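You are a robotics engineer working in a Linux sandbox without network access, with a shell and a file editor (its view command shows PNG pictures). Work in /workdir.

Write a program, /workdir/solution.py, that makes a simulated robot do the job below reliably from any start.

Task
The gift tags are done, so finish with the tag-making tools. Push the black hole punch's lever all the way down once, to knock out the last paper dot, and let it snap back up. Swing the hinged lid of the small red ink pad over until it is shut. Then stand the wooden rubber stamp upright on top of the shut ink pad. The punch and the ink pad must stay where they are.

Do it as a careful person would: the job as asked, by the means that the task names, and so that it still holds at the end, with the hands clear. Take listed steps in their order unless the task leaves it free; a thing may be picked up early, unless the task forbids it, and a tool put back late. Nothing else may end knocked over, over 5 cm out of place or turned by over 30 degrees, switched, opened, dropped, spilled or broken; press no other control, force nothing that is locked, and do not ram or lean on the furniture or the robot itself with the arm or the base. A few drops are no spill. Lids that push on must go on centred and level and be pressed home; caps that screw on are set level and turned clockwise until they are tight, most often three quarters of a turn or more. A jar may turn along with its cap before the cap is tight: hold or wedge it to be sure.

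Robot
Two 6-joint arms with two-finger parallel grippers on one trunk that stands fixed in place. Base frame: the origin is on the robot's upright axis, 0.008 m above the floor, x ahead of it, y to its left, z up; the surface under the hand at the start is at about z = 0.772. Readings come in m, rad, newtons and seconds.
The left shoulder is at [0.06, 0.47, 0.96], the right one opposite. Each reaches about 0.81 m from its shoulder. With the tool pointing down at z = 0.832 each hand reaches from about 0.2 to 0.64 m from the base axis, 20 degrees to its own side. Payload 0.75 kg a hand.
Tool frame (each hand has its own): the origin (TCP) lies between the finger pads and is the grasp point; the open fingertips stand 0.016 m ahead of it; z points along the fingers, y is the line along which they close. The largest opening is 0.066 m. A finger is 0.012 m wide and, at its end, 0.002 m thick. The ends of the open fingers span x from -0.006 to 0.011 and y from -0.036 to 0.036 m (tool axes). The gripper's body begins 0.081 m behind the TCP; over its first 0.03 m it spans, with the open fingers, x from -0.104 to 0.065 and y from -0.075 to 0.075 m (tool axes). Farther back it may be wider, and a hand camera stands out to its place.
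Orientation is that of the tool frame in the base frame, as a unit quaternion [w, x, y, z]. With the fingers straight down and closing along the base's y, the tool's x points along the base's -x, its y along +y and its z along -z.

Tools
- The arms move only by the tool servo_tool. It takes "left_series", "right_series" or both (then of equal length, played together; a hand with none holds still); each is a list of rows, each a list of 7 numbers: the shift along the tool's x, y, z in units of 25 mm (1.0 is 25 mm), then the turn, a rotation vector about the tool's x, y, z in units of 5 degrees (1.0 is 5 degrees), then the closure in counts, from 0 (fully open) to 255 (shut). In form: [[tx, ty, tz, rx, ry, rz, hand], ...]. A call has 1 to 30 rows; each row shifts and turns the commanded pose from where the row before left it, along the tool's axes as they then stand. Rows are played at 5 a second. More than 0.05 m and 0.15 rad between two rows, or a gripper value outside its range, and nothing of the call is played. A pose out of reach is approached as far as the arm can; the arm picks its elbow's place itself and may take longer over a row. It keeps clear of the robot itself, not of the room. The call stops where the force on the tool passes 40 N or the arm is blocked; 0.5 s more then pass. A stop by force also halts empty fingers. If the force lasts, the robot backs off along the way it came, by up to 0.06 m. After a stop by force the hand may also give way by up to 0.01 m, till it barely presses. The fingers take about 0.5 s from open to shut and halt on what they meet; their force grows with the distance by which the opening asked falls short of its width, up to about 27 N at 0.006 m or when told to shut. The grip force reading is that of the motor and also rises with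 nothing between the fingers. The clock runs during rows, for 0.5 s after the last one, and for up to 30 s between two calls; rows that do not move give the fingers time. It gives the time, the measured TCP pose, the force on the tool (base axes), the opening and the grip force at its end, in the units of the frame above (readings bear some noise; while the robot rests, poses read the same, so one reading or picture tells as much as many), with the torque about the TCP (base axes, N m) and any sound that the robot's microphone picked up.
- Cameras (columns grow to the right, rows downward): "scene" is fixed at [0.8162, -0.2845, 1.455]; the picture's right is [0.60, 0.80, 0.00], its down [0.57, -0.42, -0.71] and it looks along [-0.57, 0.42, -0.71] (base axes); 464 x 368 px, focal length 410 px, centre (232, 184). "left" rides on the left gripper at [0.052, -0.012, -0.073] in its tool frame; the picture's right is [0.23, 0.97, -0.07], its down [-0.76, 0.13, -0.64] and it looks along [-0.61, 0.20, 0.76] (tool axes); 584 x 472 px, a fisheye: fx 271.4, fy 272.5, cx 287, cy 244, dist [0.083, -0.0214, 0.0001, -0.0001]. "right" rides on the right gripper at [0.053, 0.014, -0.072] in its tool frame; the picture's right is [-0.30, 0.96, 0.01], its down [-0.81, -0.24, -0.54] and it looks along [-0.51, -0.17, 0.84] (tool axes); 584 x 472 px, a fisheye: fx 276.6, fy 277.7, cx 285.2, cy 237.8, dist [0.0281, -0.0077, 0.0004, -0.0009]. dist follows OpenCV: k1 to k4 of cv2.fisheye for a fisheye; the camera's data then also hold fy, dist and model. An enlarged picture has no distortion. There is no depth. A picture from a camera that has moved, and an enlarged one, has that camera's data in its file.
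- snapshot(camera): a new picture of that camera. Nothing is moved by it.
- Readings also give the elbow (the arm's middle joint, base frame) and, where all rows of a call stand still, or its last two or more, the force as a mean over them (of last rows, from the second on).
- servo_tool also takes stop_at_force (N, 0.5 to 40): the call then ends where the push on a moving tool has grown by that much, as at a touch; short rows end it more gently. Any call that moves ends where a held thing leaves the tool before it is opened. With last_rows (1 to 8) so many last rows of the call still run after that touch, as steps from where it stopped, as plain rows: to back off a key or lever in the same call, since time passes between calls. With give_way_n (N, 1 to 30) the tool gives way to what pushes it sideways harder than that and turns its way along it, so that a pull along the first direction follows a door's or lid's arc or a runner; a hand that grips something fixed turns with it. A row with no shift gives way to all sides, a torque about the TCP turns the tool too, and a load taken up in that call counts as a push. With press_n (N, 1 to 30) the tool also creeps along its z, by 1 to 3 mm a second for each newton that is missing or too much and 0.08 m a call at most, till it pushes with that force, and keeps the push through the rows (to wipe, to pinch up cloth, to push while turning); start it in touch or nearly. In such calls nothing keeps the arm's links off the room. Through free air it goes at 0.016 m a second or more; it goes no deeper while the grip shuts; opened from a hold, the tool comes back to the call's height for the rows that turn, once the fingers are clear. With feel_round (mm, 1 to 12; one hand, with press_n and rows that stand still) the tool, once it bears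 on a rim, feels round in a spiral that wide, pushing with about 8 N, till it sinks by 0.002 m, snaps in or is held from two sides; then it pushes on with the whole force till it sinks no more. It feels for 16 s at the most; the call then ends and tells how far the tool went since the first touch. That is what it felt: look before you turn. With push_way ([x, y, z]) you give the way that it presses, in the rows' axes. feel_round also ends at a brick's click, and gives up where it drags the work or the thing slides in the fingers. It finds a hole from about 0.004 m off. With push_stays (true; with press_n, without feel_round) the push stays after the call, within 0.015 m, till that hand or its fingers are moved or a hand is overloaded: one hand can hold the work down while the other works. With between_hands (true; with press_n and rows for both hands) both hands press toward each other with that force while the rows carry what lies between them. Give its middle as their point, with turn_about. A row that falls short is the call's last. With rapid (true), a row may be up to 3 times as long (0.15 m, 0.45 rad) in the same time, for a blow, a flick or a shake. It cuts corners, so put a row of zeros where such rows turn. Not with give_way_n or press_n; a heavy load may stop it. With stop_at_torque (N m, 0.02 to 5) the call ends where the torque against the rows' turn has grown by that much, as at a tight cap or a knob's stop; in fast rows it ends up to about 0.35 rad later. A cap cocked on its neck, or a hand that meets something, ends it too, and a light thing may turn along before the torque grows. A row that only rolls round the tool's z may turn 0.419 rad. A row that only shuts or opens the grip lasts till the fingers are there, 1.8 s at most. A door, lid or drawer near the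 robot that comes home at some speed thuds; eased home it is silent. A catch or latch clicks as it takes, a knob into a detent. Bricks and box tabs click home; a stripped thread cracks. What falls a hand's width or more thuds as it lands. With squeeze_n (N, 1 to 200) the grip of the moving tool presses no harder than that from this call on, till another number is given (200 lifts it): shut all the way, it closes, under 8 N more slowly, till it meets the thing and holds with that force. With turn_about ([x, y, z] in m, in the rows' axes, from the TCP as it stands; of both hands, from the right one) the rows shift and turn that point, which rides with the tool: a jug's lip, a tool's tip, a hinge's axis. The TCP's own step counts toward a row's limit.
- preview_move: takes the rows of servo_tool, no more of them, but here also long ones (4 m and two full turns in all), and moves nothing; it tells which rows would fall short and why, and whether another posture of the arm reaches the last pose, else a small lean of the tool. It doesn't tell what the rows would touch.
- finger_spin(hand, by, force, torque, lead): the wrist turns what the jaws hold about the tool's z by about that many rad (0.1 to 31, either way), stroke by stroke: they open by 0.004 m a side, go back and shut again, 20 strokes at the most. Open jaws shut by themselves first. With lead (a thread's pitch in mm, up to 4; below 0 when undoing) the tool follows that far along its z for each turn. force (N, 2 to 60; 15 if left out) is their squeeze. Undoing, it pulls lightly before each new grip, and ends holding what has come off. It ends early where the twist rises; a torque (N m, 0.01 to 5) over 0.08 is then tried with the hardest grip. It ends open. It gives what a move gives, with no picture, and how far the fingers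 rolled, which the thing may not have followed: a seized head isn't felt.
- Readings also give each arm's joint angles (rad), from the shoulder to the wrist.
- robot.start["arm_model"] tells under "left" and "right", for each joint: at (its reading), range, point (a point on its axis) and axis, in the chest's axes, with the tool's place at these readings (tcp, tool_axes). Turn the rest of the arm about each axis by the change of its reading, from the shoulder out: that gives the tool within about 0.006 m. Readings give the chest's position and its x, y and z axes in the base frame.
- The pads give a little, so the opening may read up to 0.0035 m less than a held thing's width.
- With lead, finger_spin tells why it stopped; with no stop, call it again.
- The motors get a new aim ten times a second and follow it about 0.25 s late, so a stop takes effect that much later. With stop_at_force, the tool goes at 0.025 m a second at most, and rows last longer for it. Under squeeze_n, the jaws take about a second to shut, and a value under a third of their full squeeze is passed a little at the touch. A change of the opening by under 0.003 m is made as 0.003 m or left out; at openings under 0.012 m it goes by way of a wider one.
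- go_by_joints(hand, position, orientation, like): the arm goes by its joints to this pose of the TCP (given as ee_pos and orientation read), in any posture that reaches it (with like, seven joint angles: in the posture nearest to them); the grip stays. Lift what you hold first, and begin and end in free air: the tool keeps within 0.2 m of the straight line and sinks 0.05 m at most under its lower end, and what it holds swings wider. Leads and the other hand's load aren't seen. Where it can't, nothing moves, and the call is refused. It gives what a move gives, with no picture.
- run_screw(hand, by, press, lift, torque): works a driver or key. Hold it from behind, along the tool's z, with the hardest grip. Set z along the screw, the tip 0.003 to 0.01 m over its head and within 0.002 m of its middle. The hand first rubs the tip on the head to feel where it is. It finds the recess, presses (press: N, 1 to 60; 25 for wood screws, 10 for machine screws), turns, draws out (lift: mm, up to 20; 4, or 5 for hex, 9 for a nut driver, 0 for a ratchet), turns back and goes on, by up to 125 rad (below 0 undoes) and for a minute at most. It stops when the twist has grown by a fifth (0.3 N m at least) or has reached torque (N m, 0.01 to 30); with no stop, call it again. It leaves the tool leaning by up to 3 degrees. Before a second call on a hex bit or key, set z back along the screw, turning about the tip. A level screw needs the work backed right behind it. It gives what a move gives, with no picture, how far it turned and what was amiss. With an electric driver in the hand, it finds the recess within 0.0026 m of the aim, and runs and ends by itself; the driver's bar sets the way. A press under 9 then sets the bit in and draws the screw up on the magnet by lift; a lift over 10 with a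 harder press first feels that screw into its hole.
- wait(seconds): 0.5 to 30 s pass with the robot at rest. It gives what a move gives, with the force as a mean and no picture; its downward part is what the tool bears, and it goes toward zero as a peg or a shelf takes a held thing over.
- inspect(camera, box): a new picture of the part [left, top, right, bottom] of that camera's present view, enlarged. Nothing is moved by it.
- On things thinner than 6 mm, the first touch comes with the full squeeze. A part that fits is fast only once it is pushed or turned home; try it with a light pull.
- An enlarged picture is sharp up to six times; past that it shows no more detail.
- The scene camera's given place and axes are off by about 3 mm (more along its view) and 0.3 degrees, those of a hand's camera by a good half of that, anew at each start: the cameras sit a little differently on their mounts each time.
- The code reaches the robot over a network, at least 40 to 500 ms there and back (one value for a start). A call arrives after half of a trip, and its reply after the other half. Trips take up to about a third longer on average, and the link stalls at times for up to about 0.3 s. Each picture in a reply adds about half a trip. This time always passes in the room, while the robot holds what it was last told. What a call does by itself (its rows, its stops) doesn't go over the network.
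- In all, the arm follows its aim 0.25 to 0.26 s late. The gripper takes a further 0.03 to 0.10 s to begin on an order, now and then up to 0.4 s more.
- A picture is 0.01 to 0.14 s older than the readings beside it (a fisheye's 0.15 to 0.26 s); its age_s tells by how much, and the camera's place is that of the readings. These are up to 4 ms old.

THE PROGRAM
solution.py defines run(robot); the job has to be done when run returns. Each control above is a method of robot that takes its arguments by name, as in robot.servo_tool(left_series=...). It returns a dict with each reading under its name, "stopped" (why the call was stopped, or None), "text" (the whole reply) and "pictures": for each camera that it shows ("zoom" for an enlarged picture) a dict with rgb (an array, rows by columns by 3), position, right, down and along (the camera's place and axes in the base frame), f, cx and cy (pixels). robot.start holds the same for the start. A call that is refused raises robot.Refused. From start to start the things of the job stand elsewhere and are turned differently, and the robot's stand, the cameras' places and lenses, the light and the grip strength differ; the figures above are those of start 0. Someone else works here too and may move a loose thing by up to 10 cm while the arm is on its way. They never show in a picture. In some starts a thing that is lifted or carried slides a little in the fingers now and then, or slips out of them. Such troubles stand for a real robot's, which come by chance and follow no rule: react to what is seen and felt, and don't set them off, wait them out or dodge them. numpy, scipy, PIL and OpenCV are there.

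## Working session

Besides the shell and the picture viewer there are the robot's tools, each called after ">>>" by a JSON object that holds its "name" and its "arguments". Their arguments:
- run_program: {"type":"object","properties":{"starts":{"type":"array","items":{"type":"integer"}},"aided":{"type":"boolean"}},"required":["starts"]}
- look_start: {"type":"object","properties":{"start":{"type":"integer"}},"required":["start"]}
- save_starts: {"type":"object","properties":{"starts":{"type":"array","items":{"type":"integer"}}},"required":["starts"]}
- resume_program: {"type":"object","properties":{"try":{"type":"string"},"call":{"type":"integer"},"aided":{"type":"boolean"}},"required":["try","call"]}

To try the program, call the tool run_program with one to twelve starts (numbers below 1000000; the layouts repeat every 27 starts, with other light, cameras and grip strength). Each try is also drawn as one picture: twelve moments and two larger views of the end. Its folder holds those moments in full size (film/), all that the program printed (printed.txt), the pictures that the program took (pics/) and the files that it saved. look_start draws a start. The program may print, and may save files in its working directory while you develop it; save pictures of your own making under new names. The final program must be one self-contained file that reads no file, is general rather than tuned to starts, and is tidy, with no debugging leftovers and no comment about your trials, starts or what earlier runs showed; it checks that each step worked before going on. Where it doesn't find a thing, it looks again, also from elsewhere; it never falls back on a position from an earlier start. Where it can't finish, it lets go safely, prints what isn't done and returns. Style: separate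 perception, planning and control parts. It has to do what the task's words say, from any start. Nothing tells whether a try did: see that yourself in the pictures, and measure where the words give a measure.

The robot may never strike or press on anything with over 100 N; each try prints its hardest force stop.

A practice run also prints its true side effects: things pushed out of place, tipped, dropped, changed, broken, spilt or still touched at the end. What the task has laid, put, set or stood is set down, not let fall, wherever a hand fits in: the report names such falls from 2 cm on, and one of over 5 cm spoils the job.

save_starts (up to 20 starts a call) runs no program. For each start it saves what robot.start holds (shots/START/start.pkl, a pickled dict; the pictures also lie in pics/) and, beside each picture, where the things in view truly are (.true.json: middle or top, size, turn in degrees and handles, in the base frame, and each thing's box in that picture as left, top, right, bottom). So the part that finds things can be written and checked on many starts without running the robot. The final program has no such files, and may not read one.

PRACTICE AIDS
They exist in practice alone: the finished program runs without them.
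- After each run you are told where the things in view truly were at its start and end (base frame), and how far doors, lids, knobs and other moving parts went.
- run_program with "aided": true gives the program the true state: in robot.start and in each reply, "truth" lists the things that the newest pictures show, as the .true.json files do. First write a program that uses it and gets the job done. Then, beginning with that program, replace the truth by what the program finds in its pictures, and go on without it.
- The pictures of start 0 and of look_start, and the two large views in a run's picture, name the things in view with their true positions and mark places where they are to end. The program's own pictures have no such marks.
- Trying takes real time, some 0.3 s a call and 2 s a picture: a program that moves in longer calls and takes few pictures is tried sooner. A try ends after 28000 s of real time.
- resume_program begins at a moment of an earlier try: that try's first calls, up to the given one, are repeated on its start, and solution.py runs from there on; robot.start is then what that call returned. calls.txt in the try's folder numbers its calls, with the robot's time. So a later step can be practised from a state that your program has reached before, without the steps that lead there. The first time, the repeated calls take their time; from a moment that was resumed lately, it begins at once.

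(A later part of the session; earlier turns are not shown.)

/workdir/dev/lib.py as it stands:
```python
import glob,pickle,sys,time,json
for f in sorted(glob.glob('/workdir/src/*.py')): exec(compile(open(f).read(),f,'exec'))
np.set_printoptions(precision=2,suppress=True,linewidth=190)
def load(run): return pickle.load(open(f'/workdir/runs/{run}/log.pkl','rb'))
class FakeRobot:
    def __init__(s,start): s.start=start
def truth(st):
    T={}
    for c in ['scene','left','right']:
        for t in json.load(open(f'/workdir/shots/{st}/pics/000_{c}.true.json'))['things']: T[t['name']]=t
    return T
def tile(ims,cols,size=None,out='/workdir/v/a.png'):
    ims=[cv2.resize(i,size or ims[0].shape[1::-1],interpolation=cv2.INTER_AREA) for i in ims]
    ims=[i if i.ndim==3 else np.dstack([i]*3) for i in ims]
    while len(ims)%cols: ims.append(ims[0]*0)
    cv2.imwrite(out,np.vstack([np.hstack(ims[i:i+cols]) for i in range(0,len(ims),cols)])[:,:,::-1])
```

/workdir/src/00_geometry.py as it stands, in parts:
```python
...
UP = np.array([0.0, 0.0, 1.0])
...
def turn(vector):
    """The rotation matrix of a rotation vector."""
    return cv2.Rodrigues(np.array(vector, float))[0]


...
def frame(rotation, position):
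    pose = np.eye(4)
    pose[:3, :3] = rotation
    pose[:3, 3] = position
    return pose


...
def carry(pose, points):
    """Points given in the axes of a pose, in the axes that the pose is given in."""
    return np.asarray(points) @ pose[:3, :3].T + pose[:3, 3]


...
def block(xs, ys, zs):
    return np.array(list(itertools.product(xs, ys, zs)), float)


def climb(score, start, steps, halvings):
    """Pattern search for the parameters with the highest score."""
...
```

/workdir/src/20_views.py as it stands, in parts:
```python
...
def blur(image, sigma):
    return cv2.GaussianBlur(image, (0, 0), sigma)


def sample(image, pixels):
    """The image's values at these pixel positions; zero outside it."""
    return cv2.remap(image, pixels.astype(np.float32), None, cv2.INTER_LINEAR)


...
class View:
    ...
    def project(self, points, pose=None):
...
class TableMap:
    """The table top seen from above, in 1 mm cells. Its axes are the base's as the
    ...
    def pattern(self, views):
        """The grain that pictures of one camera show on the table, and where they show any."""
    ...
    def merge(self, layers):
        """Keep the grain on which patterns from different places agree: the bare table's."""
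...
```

View /workdir/v/a.png

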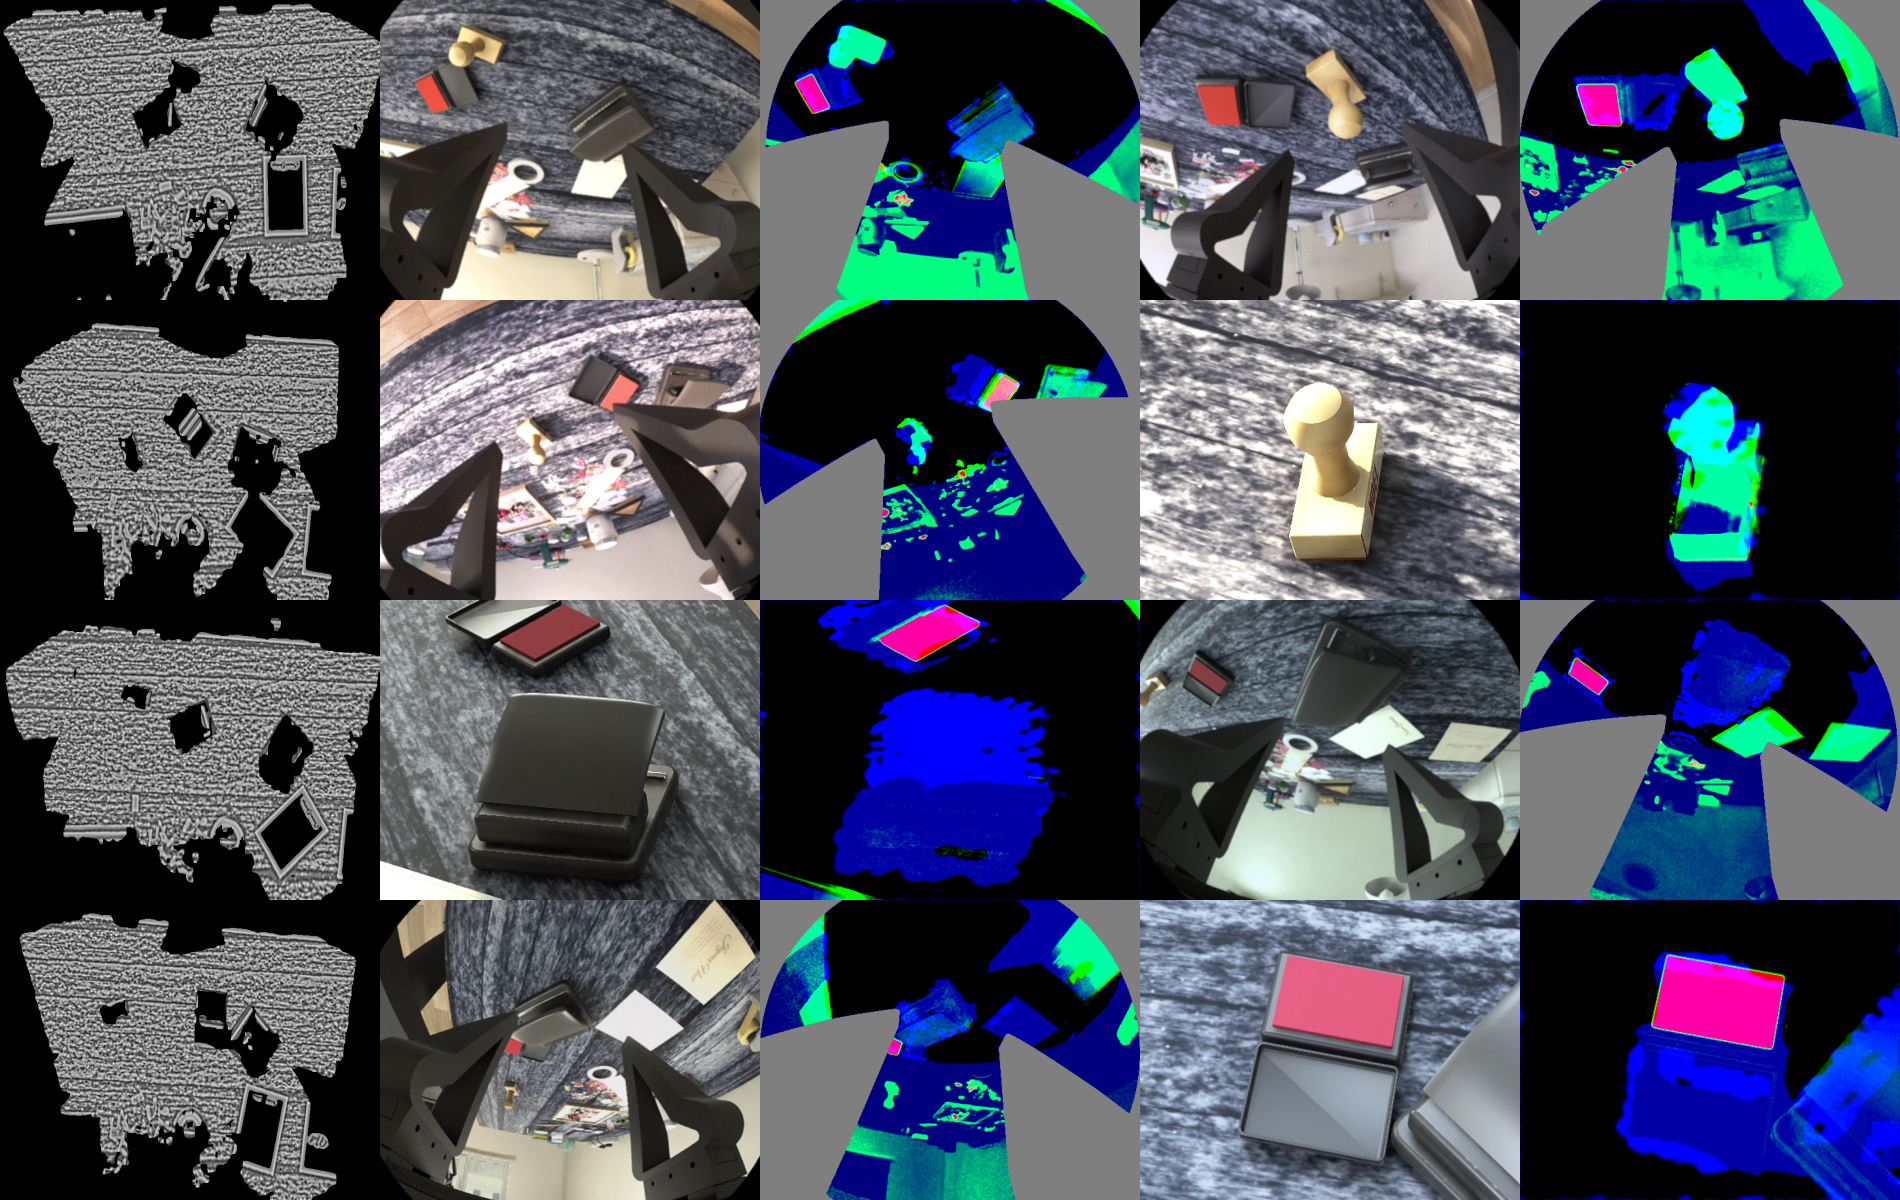

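```bash
cd /workdir; cat > src/24_cues.py <<'E'
# ======================================================================================
# Perception: the things
# ======================================================================================

class Evidence:
    """What each pixel of a view says for (up to 1) or against (down to -1) a kind of thing."""

    def __init__(self, view, table):
        self.view, self.table = view, table

    def graded(self, values):
        return (np.clip(values, -1, 1) * self.view.shown).astype(np.float32)

    @cached_property
    def cover(self):
        return self.graded(self.table.cover(self.view))

    @cached_property
    def colour(self):
        """Red over green, red over blue, and brightness, as logarithms against the table's."""
        logs = np.log(blur(self.view.rgb.astype(np.float32), 0.6) + 12)
        green, tints = logs[..., 1], logs[..., :1] - logs[..., 1:]
        bare = self.cover < -0.5
        if bare.sum() < 500:
            bare[:] = True
        table = np.column_stack([green[bare], tints[bare]])[::5]
        shades = np.array([np.median(part, axis=0) for part in np.array_split(table[table[:, 0].argsort()], 10)])[4:]
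        return [tints[..., i] - np.interp(green, shades[:, 0], shades[:, i + 1]) for i in (0, 1)] + [green - shades[0, 0]]

    @cached_property
    def red(self):
        over_green, over_blue, _ = self.colour
        return self.graded((np.minimum(over_green, over_blue + 0.1) - 0.42) / 0.1)

    @cached_property
    def wood(self):
        over_green, over_blue, brightness = self.colour
        least = np.interp(self.view.rgb[..., 0], [60, 170, 245], [0.30, 0.22, 0.07])
        least += 0.3 * np.clip(0.1 - brightness, 0, 0.6)
        warm = np.clip(np.minimum((over_blue / least - 1) / 0.3, (0.55 - over_green) / 0.1), -1, 1)
        glaring = np.where(self.view.rgb.min(axis=2) > 200, 0.5 * self.cover, -1)
        return self.graded(np.maximum(warm, glaring))

    @cached_property
    def black(self):
        over_green, over_blue, brightness = self.colour
        return self.graded(np.minimum.reduce([self.cover, (0.75 - brightness) / 0.2, (0.4 - over_green) / 0.1,
                                              (0.65 - over_blue) / 0.1]))

    @cached_property
    def edges(self):
        """The squares and product of the picture's slopes, against those round about."""
        logs = blur(np.log(self.view.rgb.astype(np.float32) + 20), 0.8)
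        across, down = (cv2.Sobel(logs, cv2.CV_32F, *order, scale=0.125) for order in ((1, 0), (0, 1)))
        tensor = np.dstack([(a * b).mean(axis=2) for a, b in ((across, across), (across, down), (down, down))])
        usual = blur(tensor[..., 0] + tensor[..., 2], 4) + 0.012 ** 2
        return tensor * (self.view.shown / usual)[..., None]

    def judge(self, solids, cue, with_edges=True):
        """Over the solids' silhouette: the cue's sum, the area, the area that is shown,
        and how well the outline lies on edges."""
        outlines = [cv2.convexHull(self.view.project(solid).astype(np.float32))[:, 0] for solid in solids]
        corners = np.vstack(outlines)
        size = np.array(self.view.shown.shape[::-1])
        low = np.clip(corners.min(axis=0) - 2, 0, size).astype(int)
        high = np.clip(corners.max(axis=0) + 3, 0, size).astype(int)
        if np.any(high <= low) or np.ptp(corners) > 4000:
            return 0.0, 1.0, 0.0, 0.0
        window = np.s_[low[1]:high[1], low[0]:high[0]]
        mask = np.zeros((high - low)[::-1], np.uint8)
        for outline in outlines:
            cv2.fillConvexPoly(mask, np.round((outline - low) * 16).astype(np.int32), 1, shift=4)
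        inside = cv2.countNonZero(mask)
        total = cv2.mean(getattr(self, cue)[window], mask)[0] * inside
        area = max(inside, 1, *map(cv2.contourArea, outlines))
        shown = cv2.countNonZero(mask & self.view.shown[window])
        return total, area, shown, self.outline_support(outlines, mask, low) if with_edges else 0.0

    def outline_support(self, outlines, mask, low):
        starts = np.vstack(outlines)
        sides = np.vstack([np.roll(outline, -1, axis=0) for outline in outlines]) - starts
        lengths = np.linalg.norm(sides, axis=1) + 1e-6
        ends = np.cumsum(lengths)
        stations = (np.arange(240) + 0.5) * ends[-1] / 240
        side = np.searchsorted(ends, stations)
        along = (sides / lengths[:, None])[side]
        pixels = (starts[side] + along * (stations - ends[side] + lengths[side])[:, None])[None]
        outer = sample(cv2.erode(mask, np.ones((5, 5), np.uint8)), pixels - low)[0] == 0
        xx, xy, yy = sample(self.edges, pixels)[0].T
        lengthwise = np.abs(xx * along[:, 0] ** 2 + 2 * xy * along[:, 0] * along[:, 1] + yy * along[:, 1] ** 2)
        support = np.clip(np.sqrt(np.abs(xx + yy - lengthwise)) - 1.5 * np.sqrt(lengthwise), -0.2, 2.5)
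        return float(support[outer].sum() / max(outer.sum(), 1))


E
cat > dev/shape.py <<'E'
exec(open('/workdir/dev/lib.py').read())
D=pickle.load(open('/workdir/dev/views.pkl','rb'))
def ring(*pr): return np.array([[r*np.cos(a),r*np.sin(a),z] for z,r in pr for a in np.arange(20)*np.pi/10])
def rounded(x,y0,y1,z0,z1,r,c):
    o=[]
    for z,d in((z0,0),(z1-c,0),(z1,c)):
        for sx in(1,-1):
            for sy,y in((1,y1),(-1,y0)):
                for a in (0,.785,1.571): o.append([sx*(x-r+(r-d)*np.cos(a)),y+sy*(-r+(r-d)*np.sin(a)),z])
    return np.array(o)
def S_pad(p): return [block((-p[0],p[0]),(-p[1],p[1]),(p[2],p[3]))]
def S_stamp(p): return [block((-p[0],p[0]),(-p[1],p[1]),(p[2],p[3])),ring((p[3],p[4]),(42,p[5])),ring((42,p[5]),(52,p[6])),ring((52,p[6]),(60,p[7]),(66,p[8]),(72,p[9]),(p[11],p[10]))]
def S_punch(p):
    prof=[(p[8],p[9]),(10,p[10]),(-10,p[11]),(-30,p[12]),(p[13],p[14]),(p[15],p[16]),(p[8]-5,p[9]-4)]
    return [rounded(p[0],-p[1],p[1],0,p[2],7,2),rounded(p[3],p[4],p[5],10,p[6],5,3),np.array([[s*p[7],y,z] for s in(1,-1) for y,z in prof])]
def S_case(p): return [rounded(p[0],-p[1],p[1],0,p[2],4,1.5),rounded(p[3],p[4],p[5],p[6],p[7],4,0)]
cfg={'pad':(S_pad,[33,22,12,16],'red ink pad','red',10),'stamp':(S_stamp,[31,16,3,24,9.5,7,9,12,13,12,8,78],'rubber stamp','wood',11),
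 'punch':(S_punch,[55,50,14,48,2,43,36,50,30,38,52,62,69,-46,72,-49,66],'hole punch','black',9)}
EV={}
for st,(z,tiles,hv) in D.items():
    tm=TableMap(z,tiles[:9]); tm.merge([tm.grain]+[tm.pattern([v])[0] for v in hv[0:3]+hv[5:8]])
    EV[st]=[Evidence(v,tm) for v in tiles[9:12]+hv]
def sc(evs,sol,x,z,cue,lam):
    T=frame(turn(x[2]*UP),[x[0],x[1],z]); W=[carry(T,s*x[3]/1000) for s in sol]; t=0
    for e in evs:
        a,b,c,d=e.judge(W,cue,lam>0); t+=a/b*x[3]**2*(lam<5)+lam*d
    return t/len(evs)
ims=[]
for name in sys.argv[1:]:
    f,p,tn,cue,k=cfg[name];X={}
    use={st:[EV[st][k-9]]+[EV[st][3+i] for i in({'pad':[0,4,5,9],'stamp':[5,7,8,9],'punch':[0,2,3,4]}[name])] for st in D}
    for st in D:
        t=truth(st).get(tn,{'centre':[.482,.23],'yaw':-39,'size':[.112]}); x=[*t['centre'][:2],np.radians(t['yaw']),t['size'][0]/.11 if name=='punch' else 1]
        X[st]=climb(lambda x:sc(use[st],f(p),x,D[st][0],cue,0),x,[.004,.004,.05,0],2)[0]
    for it in range(3):
        sol=f(p)
        for st in D: X[st]=climb(lambda x:sc(use[st],sol,x,D[st][0],cue,.5),X[st],[.001,.001,.02,0],2)[0]
        p,s=climb(lambda p:sum(sc(use[st],f(p),X[st],D[st][0],cue,10) for st in D),p,[2. if it==0 else 1]*len(p),3)
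    print(name,p,s/80)
    if name=='pad':
        f=S_case;p=[37.5,26,12,37.5,31,83,7,13]
        p,s=climb(lambda p:sum(sc(use[st],f(p),X[st],D[st][0],cue,10) for st in D),p,[1.]*len(p),3);print('case',p,s/80)
    for st in [1,12,15,28]:
        for e in use[st][:1] if st in(12,15) else use[st][3 if name!='pad' else 4:][:1]:
            x=X[st];T=frame(turn(x[2]*UP),[x[0],x[1],D[st][0]]); P=[e.view.project(carry(T,s*x[3]/1000)) for s in f(p)]
            A=np.vstack(P);c=(A.max(0)+A.min(0))/2;S=400/(np.ptp(A,axis=0).max()*1.15)
            im=cv2.warpAffine(e.view.rgb,np.c_[np.eye(2)*S,200-c*S],(400,400),flags=cv2.INTER_CUBIC)
            for q in P: cv2.polylines(im,[cv2.convexHull(np.round((q-c)*S+200).astype(np.int32))],True,(0,255,0),1)
            ims.append(im)
tile(ims,4)
E
time python3 dev/shape.py pad stamp punch
```

```text
pad [32.   21.25 15.25 15.5 ] 1.1275785525639852
case [35.62 24.25 12.88 36.25 31.12 81.   12.5  14.  ] 0.7751129551743305
stamp [30.75 16.    3.12 20.5   9.25  7.75 11.   14.5  15.25 12.75  7.75 77.5 ] 0.8183854709815073
punch [ 54.25  49.75  15.75  49.5    0.12  39.62  34.25  50.5   33.12  37.    45.25  60.12  65.75 -41.88  68.88 -48.62  68.38] 0.4679352833561703
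real	0m44.184s
user	0m43.157s
sys	0m1.840s
```

View /workdir/v/a.png

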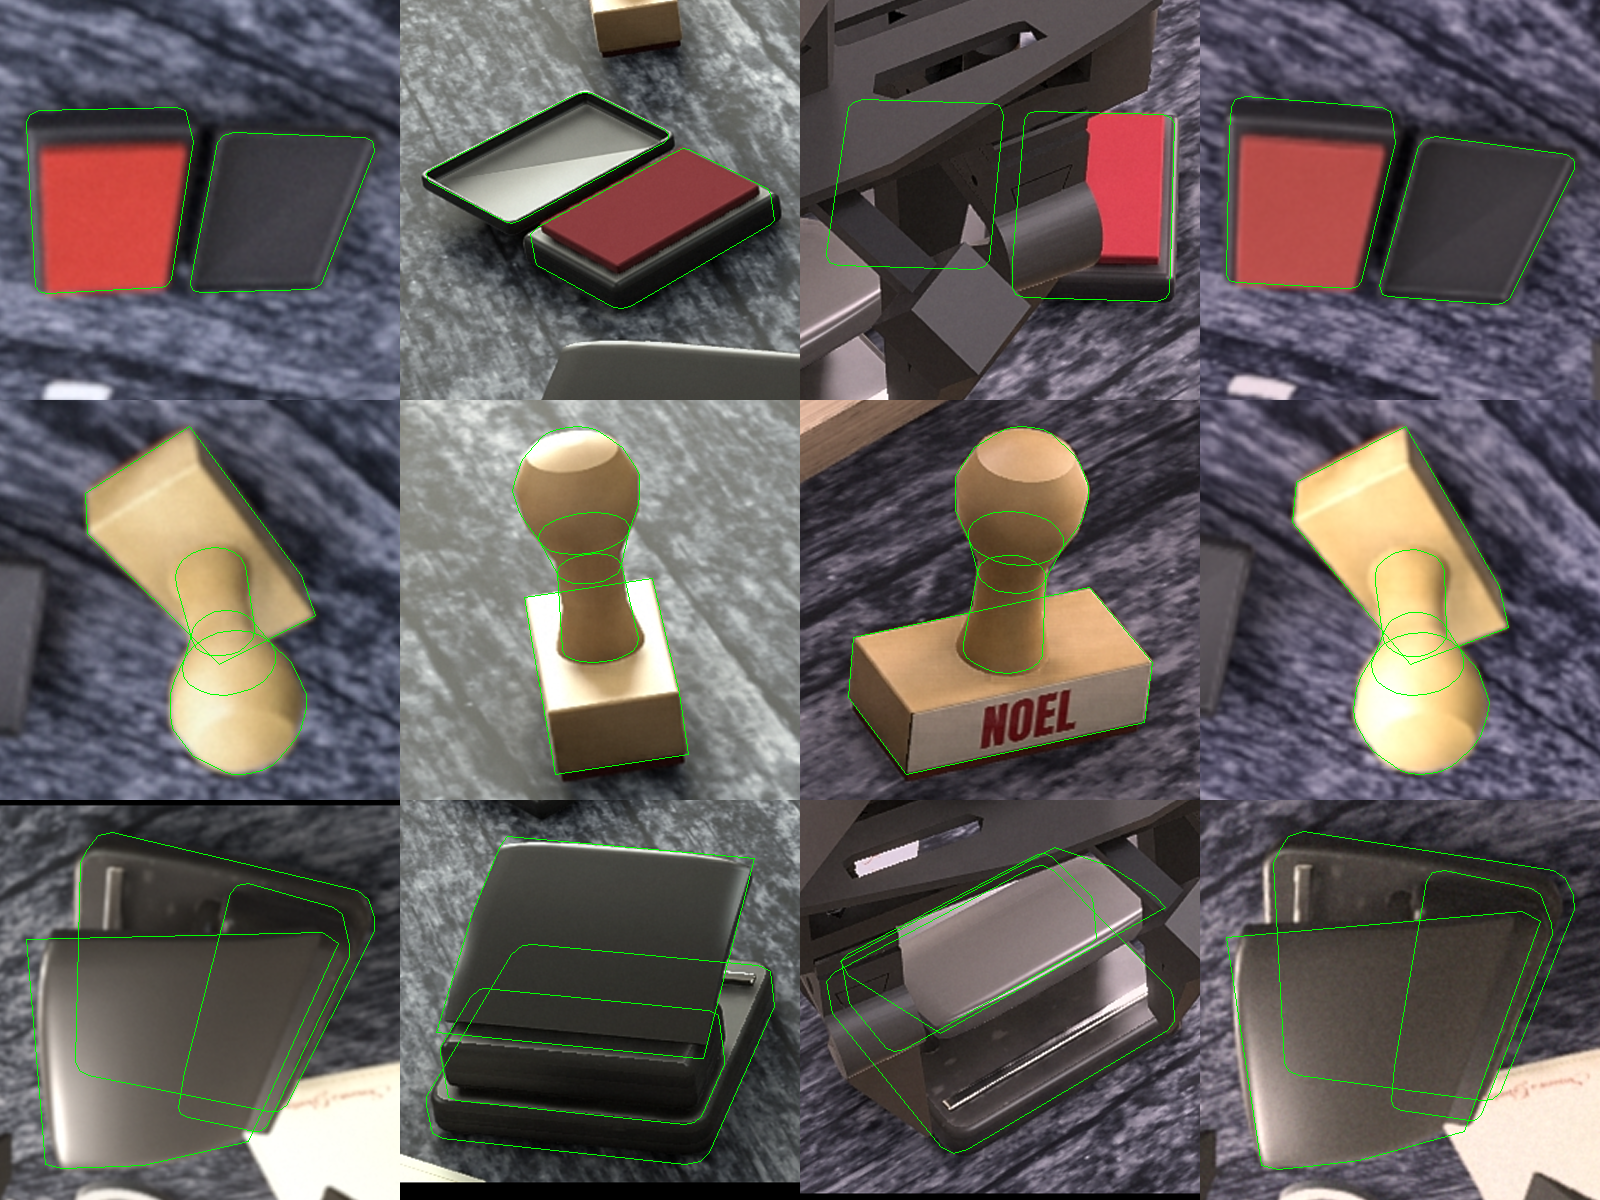

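```bash
cd /workdir && ls . src dev runs && cat src/00_geometry.py src/10_robot.py
```

```text
.:
dev
lst.py
mont.py
pics
runs
shots
solution.py
src
start0
v

dev:
an1.py
an2.py
an3.py
an4.py
an5.py
an6.py
an7.py
an8.py
an9.py
base0.py
cam0.py
ev.py
fing.py
lib.py
loc.pkl
loc0.py
mk.sh
rec.py
shape.py
views.pkl
x_survey.py

runs:
003_start0
003_start12
003_start15
003_start6
004_start0
004_start12
004_start5
005_start13
005_start22
005_start9
006_start1
006_start12
006_start15
006_start2
006_start24
006_start28
006_start3
006_start8

src:
00_geometry.py
10_robot.py
20_views.py
22_calib.py
24_cues.py
50_arm.py
"""Press the hole punch, shut the ink pad, and stand the rubber stamp on it.

The scene camera gives a map of the table's grain. Every picture of a hand camera
is matched against that map, which tells where the hand truly is. The things are
found by fitting simple solids to the pictures, moves are planned in joint space
round those solids, and each step is checked by camera before the next one.
"""
import itertools
from functools import cached_property

import cv2
import numpy as np
from scipy.optimize import least_squares
from scipy.spatial import ConvexHull
from scipy.spatial.transform import Rotation

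# ======================================================================================
# Geometry
# ======================================================================================

SIDES = {"left": 1.0, "right": -1.0}
UP = np.array([0.0, 0.0, 1.0])
FINGERS_DOWN = np.diag([-1.0, 1.0, -1.0])


class Trouble(Exception):
    """A step cannot go on the way it was planned."""


def turn(vector):
    """The rotation matrix of a rotation vector."""
    return cv2.Rodrigues(np.array(vector, float))[0]


def turn_vector(matrix):
    return Rotation.from_matrix(matrix).as_rotvec()


def frame(rotation, position):
    pose = np.eye(4)
    pose[:3, :3] = rotation
    pose[:3, 3] = position
    return pose


def inverse(pose):
    return frame(pose[:3, :3].T, -pose[:3, :3].T @ pose[:3, 3])


def carry(pose, points):
    """Points given in the axes of a pose, in the axes that the pose is given in."""
    return np.asarray(points) @ pose[:3, :3].T + pose[:3, 3]


def shifted(pose, shift):
    return frame(pose[:3, :3], pose[:3, 3] + shift)


def nudged(pose, twist):
    """The pose shifted by twist[:3] and turned about its own origin by twist[3:]."""
    return frame(turn(twist[3:]) @ pose[:3, :3], pose[:3, 3] + twist[:3])


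def twist_between(first, second):
    return np.r_[second[:3, 3] - first[:3, 3], turn_vector(second[:3, :3] @ first[:3, :3].T)]


def level(angle):
    """The level unit vector at this angle from the base's x."""
    return np.array([np.cos(angle), np.sin(angle), 0.0])


def bearing(vector):
    return np.arctan2(vector[1], vector[0])


def wrapped(angle, period=2 * np.pi):
    return (angle + period / 2) % period - period / 2


def tool_axes(heading, lean, roll=0.0):
    """Fingers that point down, tipped by lean towards heading and rolled about their length."""
    return turn(heading * UP) @ turn([0, -lean, 0]) @ FINGERS_DOWN @ turn([0, 0, roll])


def tool_at(axes, own_point, place):
    """The tool pose with these axes that has one of the tool's own points at this place."""
    return frame(axes, place - axes @ own_point)


def block(xs, ys, zs):
    return np.array(list(itertools.product(xs, ys, zs)), float)


def climb(score, start, steps, halvings):
    """Pattern search for the parameters with the highest score."""
    best, steps = np.array(start, float), np.array(steps, float)
    top = score(best)
    for _ in range(halvings + 1):
        for _ in range(12):
            before = best
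            for step in np.diag(steps)[steps > 0]:
                for trial in (best + step, best - step):
                    value = score(trial)
                    if value > top:
                        best, top = trial, value
                        break
            if best is before:
                break
            value = score(2 * best - before)
            if value > top:
                best, top = 2 * best - before, value
        steps = steps / 2
    return best, top


# ======================================================================================
# The robot's build
# ======================================================================================

MOVING_JOINTS = [0, 1, 3, 4, 5, 6]
FULL_OPENING = 0.066
OPEN, SHUT = 0, 255
PLATFORM = block((-0.25, 0.18), (-0.62, 0.62), (0.70, 0.835))


def fingertip(sign, opening):
    """The middle of one finger's end, in tool axes."""
    return np.array([0.0037, sign * opening / 2, 0.016])


def finger_solid(sign, opening):
    corners = np.vstack([block((-0.0013, 0.0088), (0.0, 0.0015), [0.016]),
                         block((-0.014, 0.018), (0.0035, 0.020), [-0.020]),
                         block((-0.027, 0.028), (0.007, 0.029), [-0.052]),
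                         block((-0.022, 0.022), (0.008, 0.030), [-0.081])])
    return (corners + [0, opening / 2, 0]) * [1, sign, 1]


def hand_solids(opening):
    """Convex parts of a hand in tool axes: fingers, rail, motor, housing, camera, wrist."""
    return [finger_solid(1, opening), finger_solid(-1, opening),
            block((-0.022, 0.030), (-0.076, 0.076), (-0.108, -0.081)),
            block((-0.060, 0.022), (-0.028, 0.028), (-0.142, -0.106)),
            block((-0.106, -0.056), (-0.024, 0.024), (-0.142, -0.093)),
            block((0.020, 0.072), (-0.030, 0.030), (-0.095, -0.064)),
            block((-0.030, 0.030), (-0.030, 0.030), (-0.225, -0.142))]


def edge_points(corners, spacing):
    """Points along the edges of a convex solid."""
    hull = ConvexHull(corners)
    pairs = {tuple(sorted(pair)) for face in hull.simplices
             for pair in itertools.combinations(face, 2)}
    lines = [np.linspace(corners[a], corners[b],
                         int(np.linalg.norm(corners[a] - corners[b]) / spacing) + 2)[1:-1]
             for a, b in pairs]
    return np.vstack([corners[hull.vertices]] + lines)


class Linkage:
    """The kinematics of one arm, as its motors read them."""

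    def __init__(self, start, side):
        model = start["arm_model"][side]
        chest = frame(np.array(start["chest axes"]).T, start["chest position"])
        self.zero = np.array(model["at"])[MOVING_JOINTS]
        self.limits = np.array(model["range"])[MOVING_JOINTS]
        self.points = carry(chest, np.array(model["point"])[MOVING_JOINTS])
        axes = np.array(model["axis"])[MOVING_JOINTS] @ chest[:3, :3].T
        self.axes = axes / np.linalg.norm(axes, axis=1, keepdims=True)
        tool = chest @ frame(np.array(model["tool_axes"]).T, model["tcp"])
        self.tool = frame(turn(turn_vector(tool[:3, :3])), tool[:3, 3])
        self.sign = SIDES[side]
        self.shoulder = self.points[1]
        self.wrist_length = np.linalg.norm(self.tool[:3, 3] - self.points[4])

    def chain(self, joints):
        """The tool's pose, and a point and the direction of each joint's axis."""
        moved, points, axes = np.eye(4), np.empty((6, 3)), np.empty((6, 3))
        for i, angle in enumerate(joints - self.zero):
            points[i], axes[i] = carry(moved, self.points[i]), moved[:3, :3] @ self.axes[i]
            rotation = turn(self.axes[i] * angle)
            moved = moved @ frame(rotation, self.points[i] - rotation @ self.points[i])
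        return moved @ self.tool, points, axes

    def pose(self, joints):
        return self.chain(joints)[0]

    def pose_and_jacobian(self, joints):
        pose, points, axes = self.chain(joints)
        return pose, np.vstack([np.cross(axes, pose[:3, 3] - points).T, axes.T])

    def gravity(self, joints):
        """Roughly the torque of the arm's own weight at each joint, in N m."""
        pose, points, axes = self.chain(joints)
        middles = np.vstack([(points[:5] + points[1:]) / 2, carry(pose, [-0.01, 0, -0.09])])
        weights = -9.81 * np.array([0.0, 0.8, 0.32, 0.41, 0.12, 0.7])
        levers = [weights[i:] @ (middles[i:] - points[i]) for i in range(6)]
        return np.sum(np.cross(levers, UP) * axes, axis=1)

    def stretch(self, pose):
        """How far the wrist is from the shoulder when the tool has this pose."""
        return np.linalg.norm(pose[:3, 3] - self.wrist_length * pose[:3, 2] - self.shoulder)

    def rough_posture(self, pose):
        """An elbow-up posture from which the exact one for a pose can be sought."""
        heading = bearing(pose[:3, 3] - self.wrist_length * pose[:3, 2] - self.shoulder)
        joints = np.array([-self.sign * heading, 0.5, 1.4, 0.0, 1.1, 0.0])
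        rolled = self.pose(joints)[:3, :3].T @ pose[:3, :3]
        joints[5] = -self.sign * np.arctan2(rolled[1, 0] - rolled[0, 1], rolled[0, 0] + rolled[1, 1])
        return joints

    def solve(self, pose, near=None):
        """The joint angles for a pose, or None where the arm cannot take it with ease."""
        if self.stretch(pose) > 0.592:
            return None
        joints = self.rough_posture(pose) if near is None else np.array(near)
        for _ in range(25):
            now, jacobian = self.pose_and_jacobian(joints)
            error = twist_between(now, pose)
            if np.abs(error).max() < 2e-5:
                inside = np.all(joints > self.limits[:, 0] + 0.07) and np.all(joints < self.limits[:, 1] - 0.07)
                return joints if inside and joints[4] > 0.12 else None
            step = jacobian.T @ np.linalg.solve(jacobian @ jacobian.T + 1e-5 * np.eye(6), error)
            joints = joints + step * min(1.0, 0.5 / np.abs(step).max())
        return None

    def solids(self, joints, opening):
        """Convex parts that cover the whole arm, in base axes."""
        pose, points, _ = self.chain(joints)
        girth = block(*[(-0.04, 0.04)] * 3)
        links = [np.vstack([points[a] + girth, points[b] + girth]) for a, b in ((1, 2), (2, 4))]
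        return links + [carry(pose, solid) for solid in hand_solids(opening)]
```

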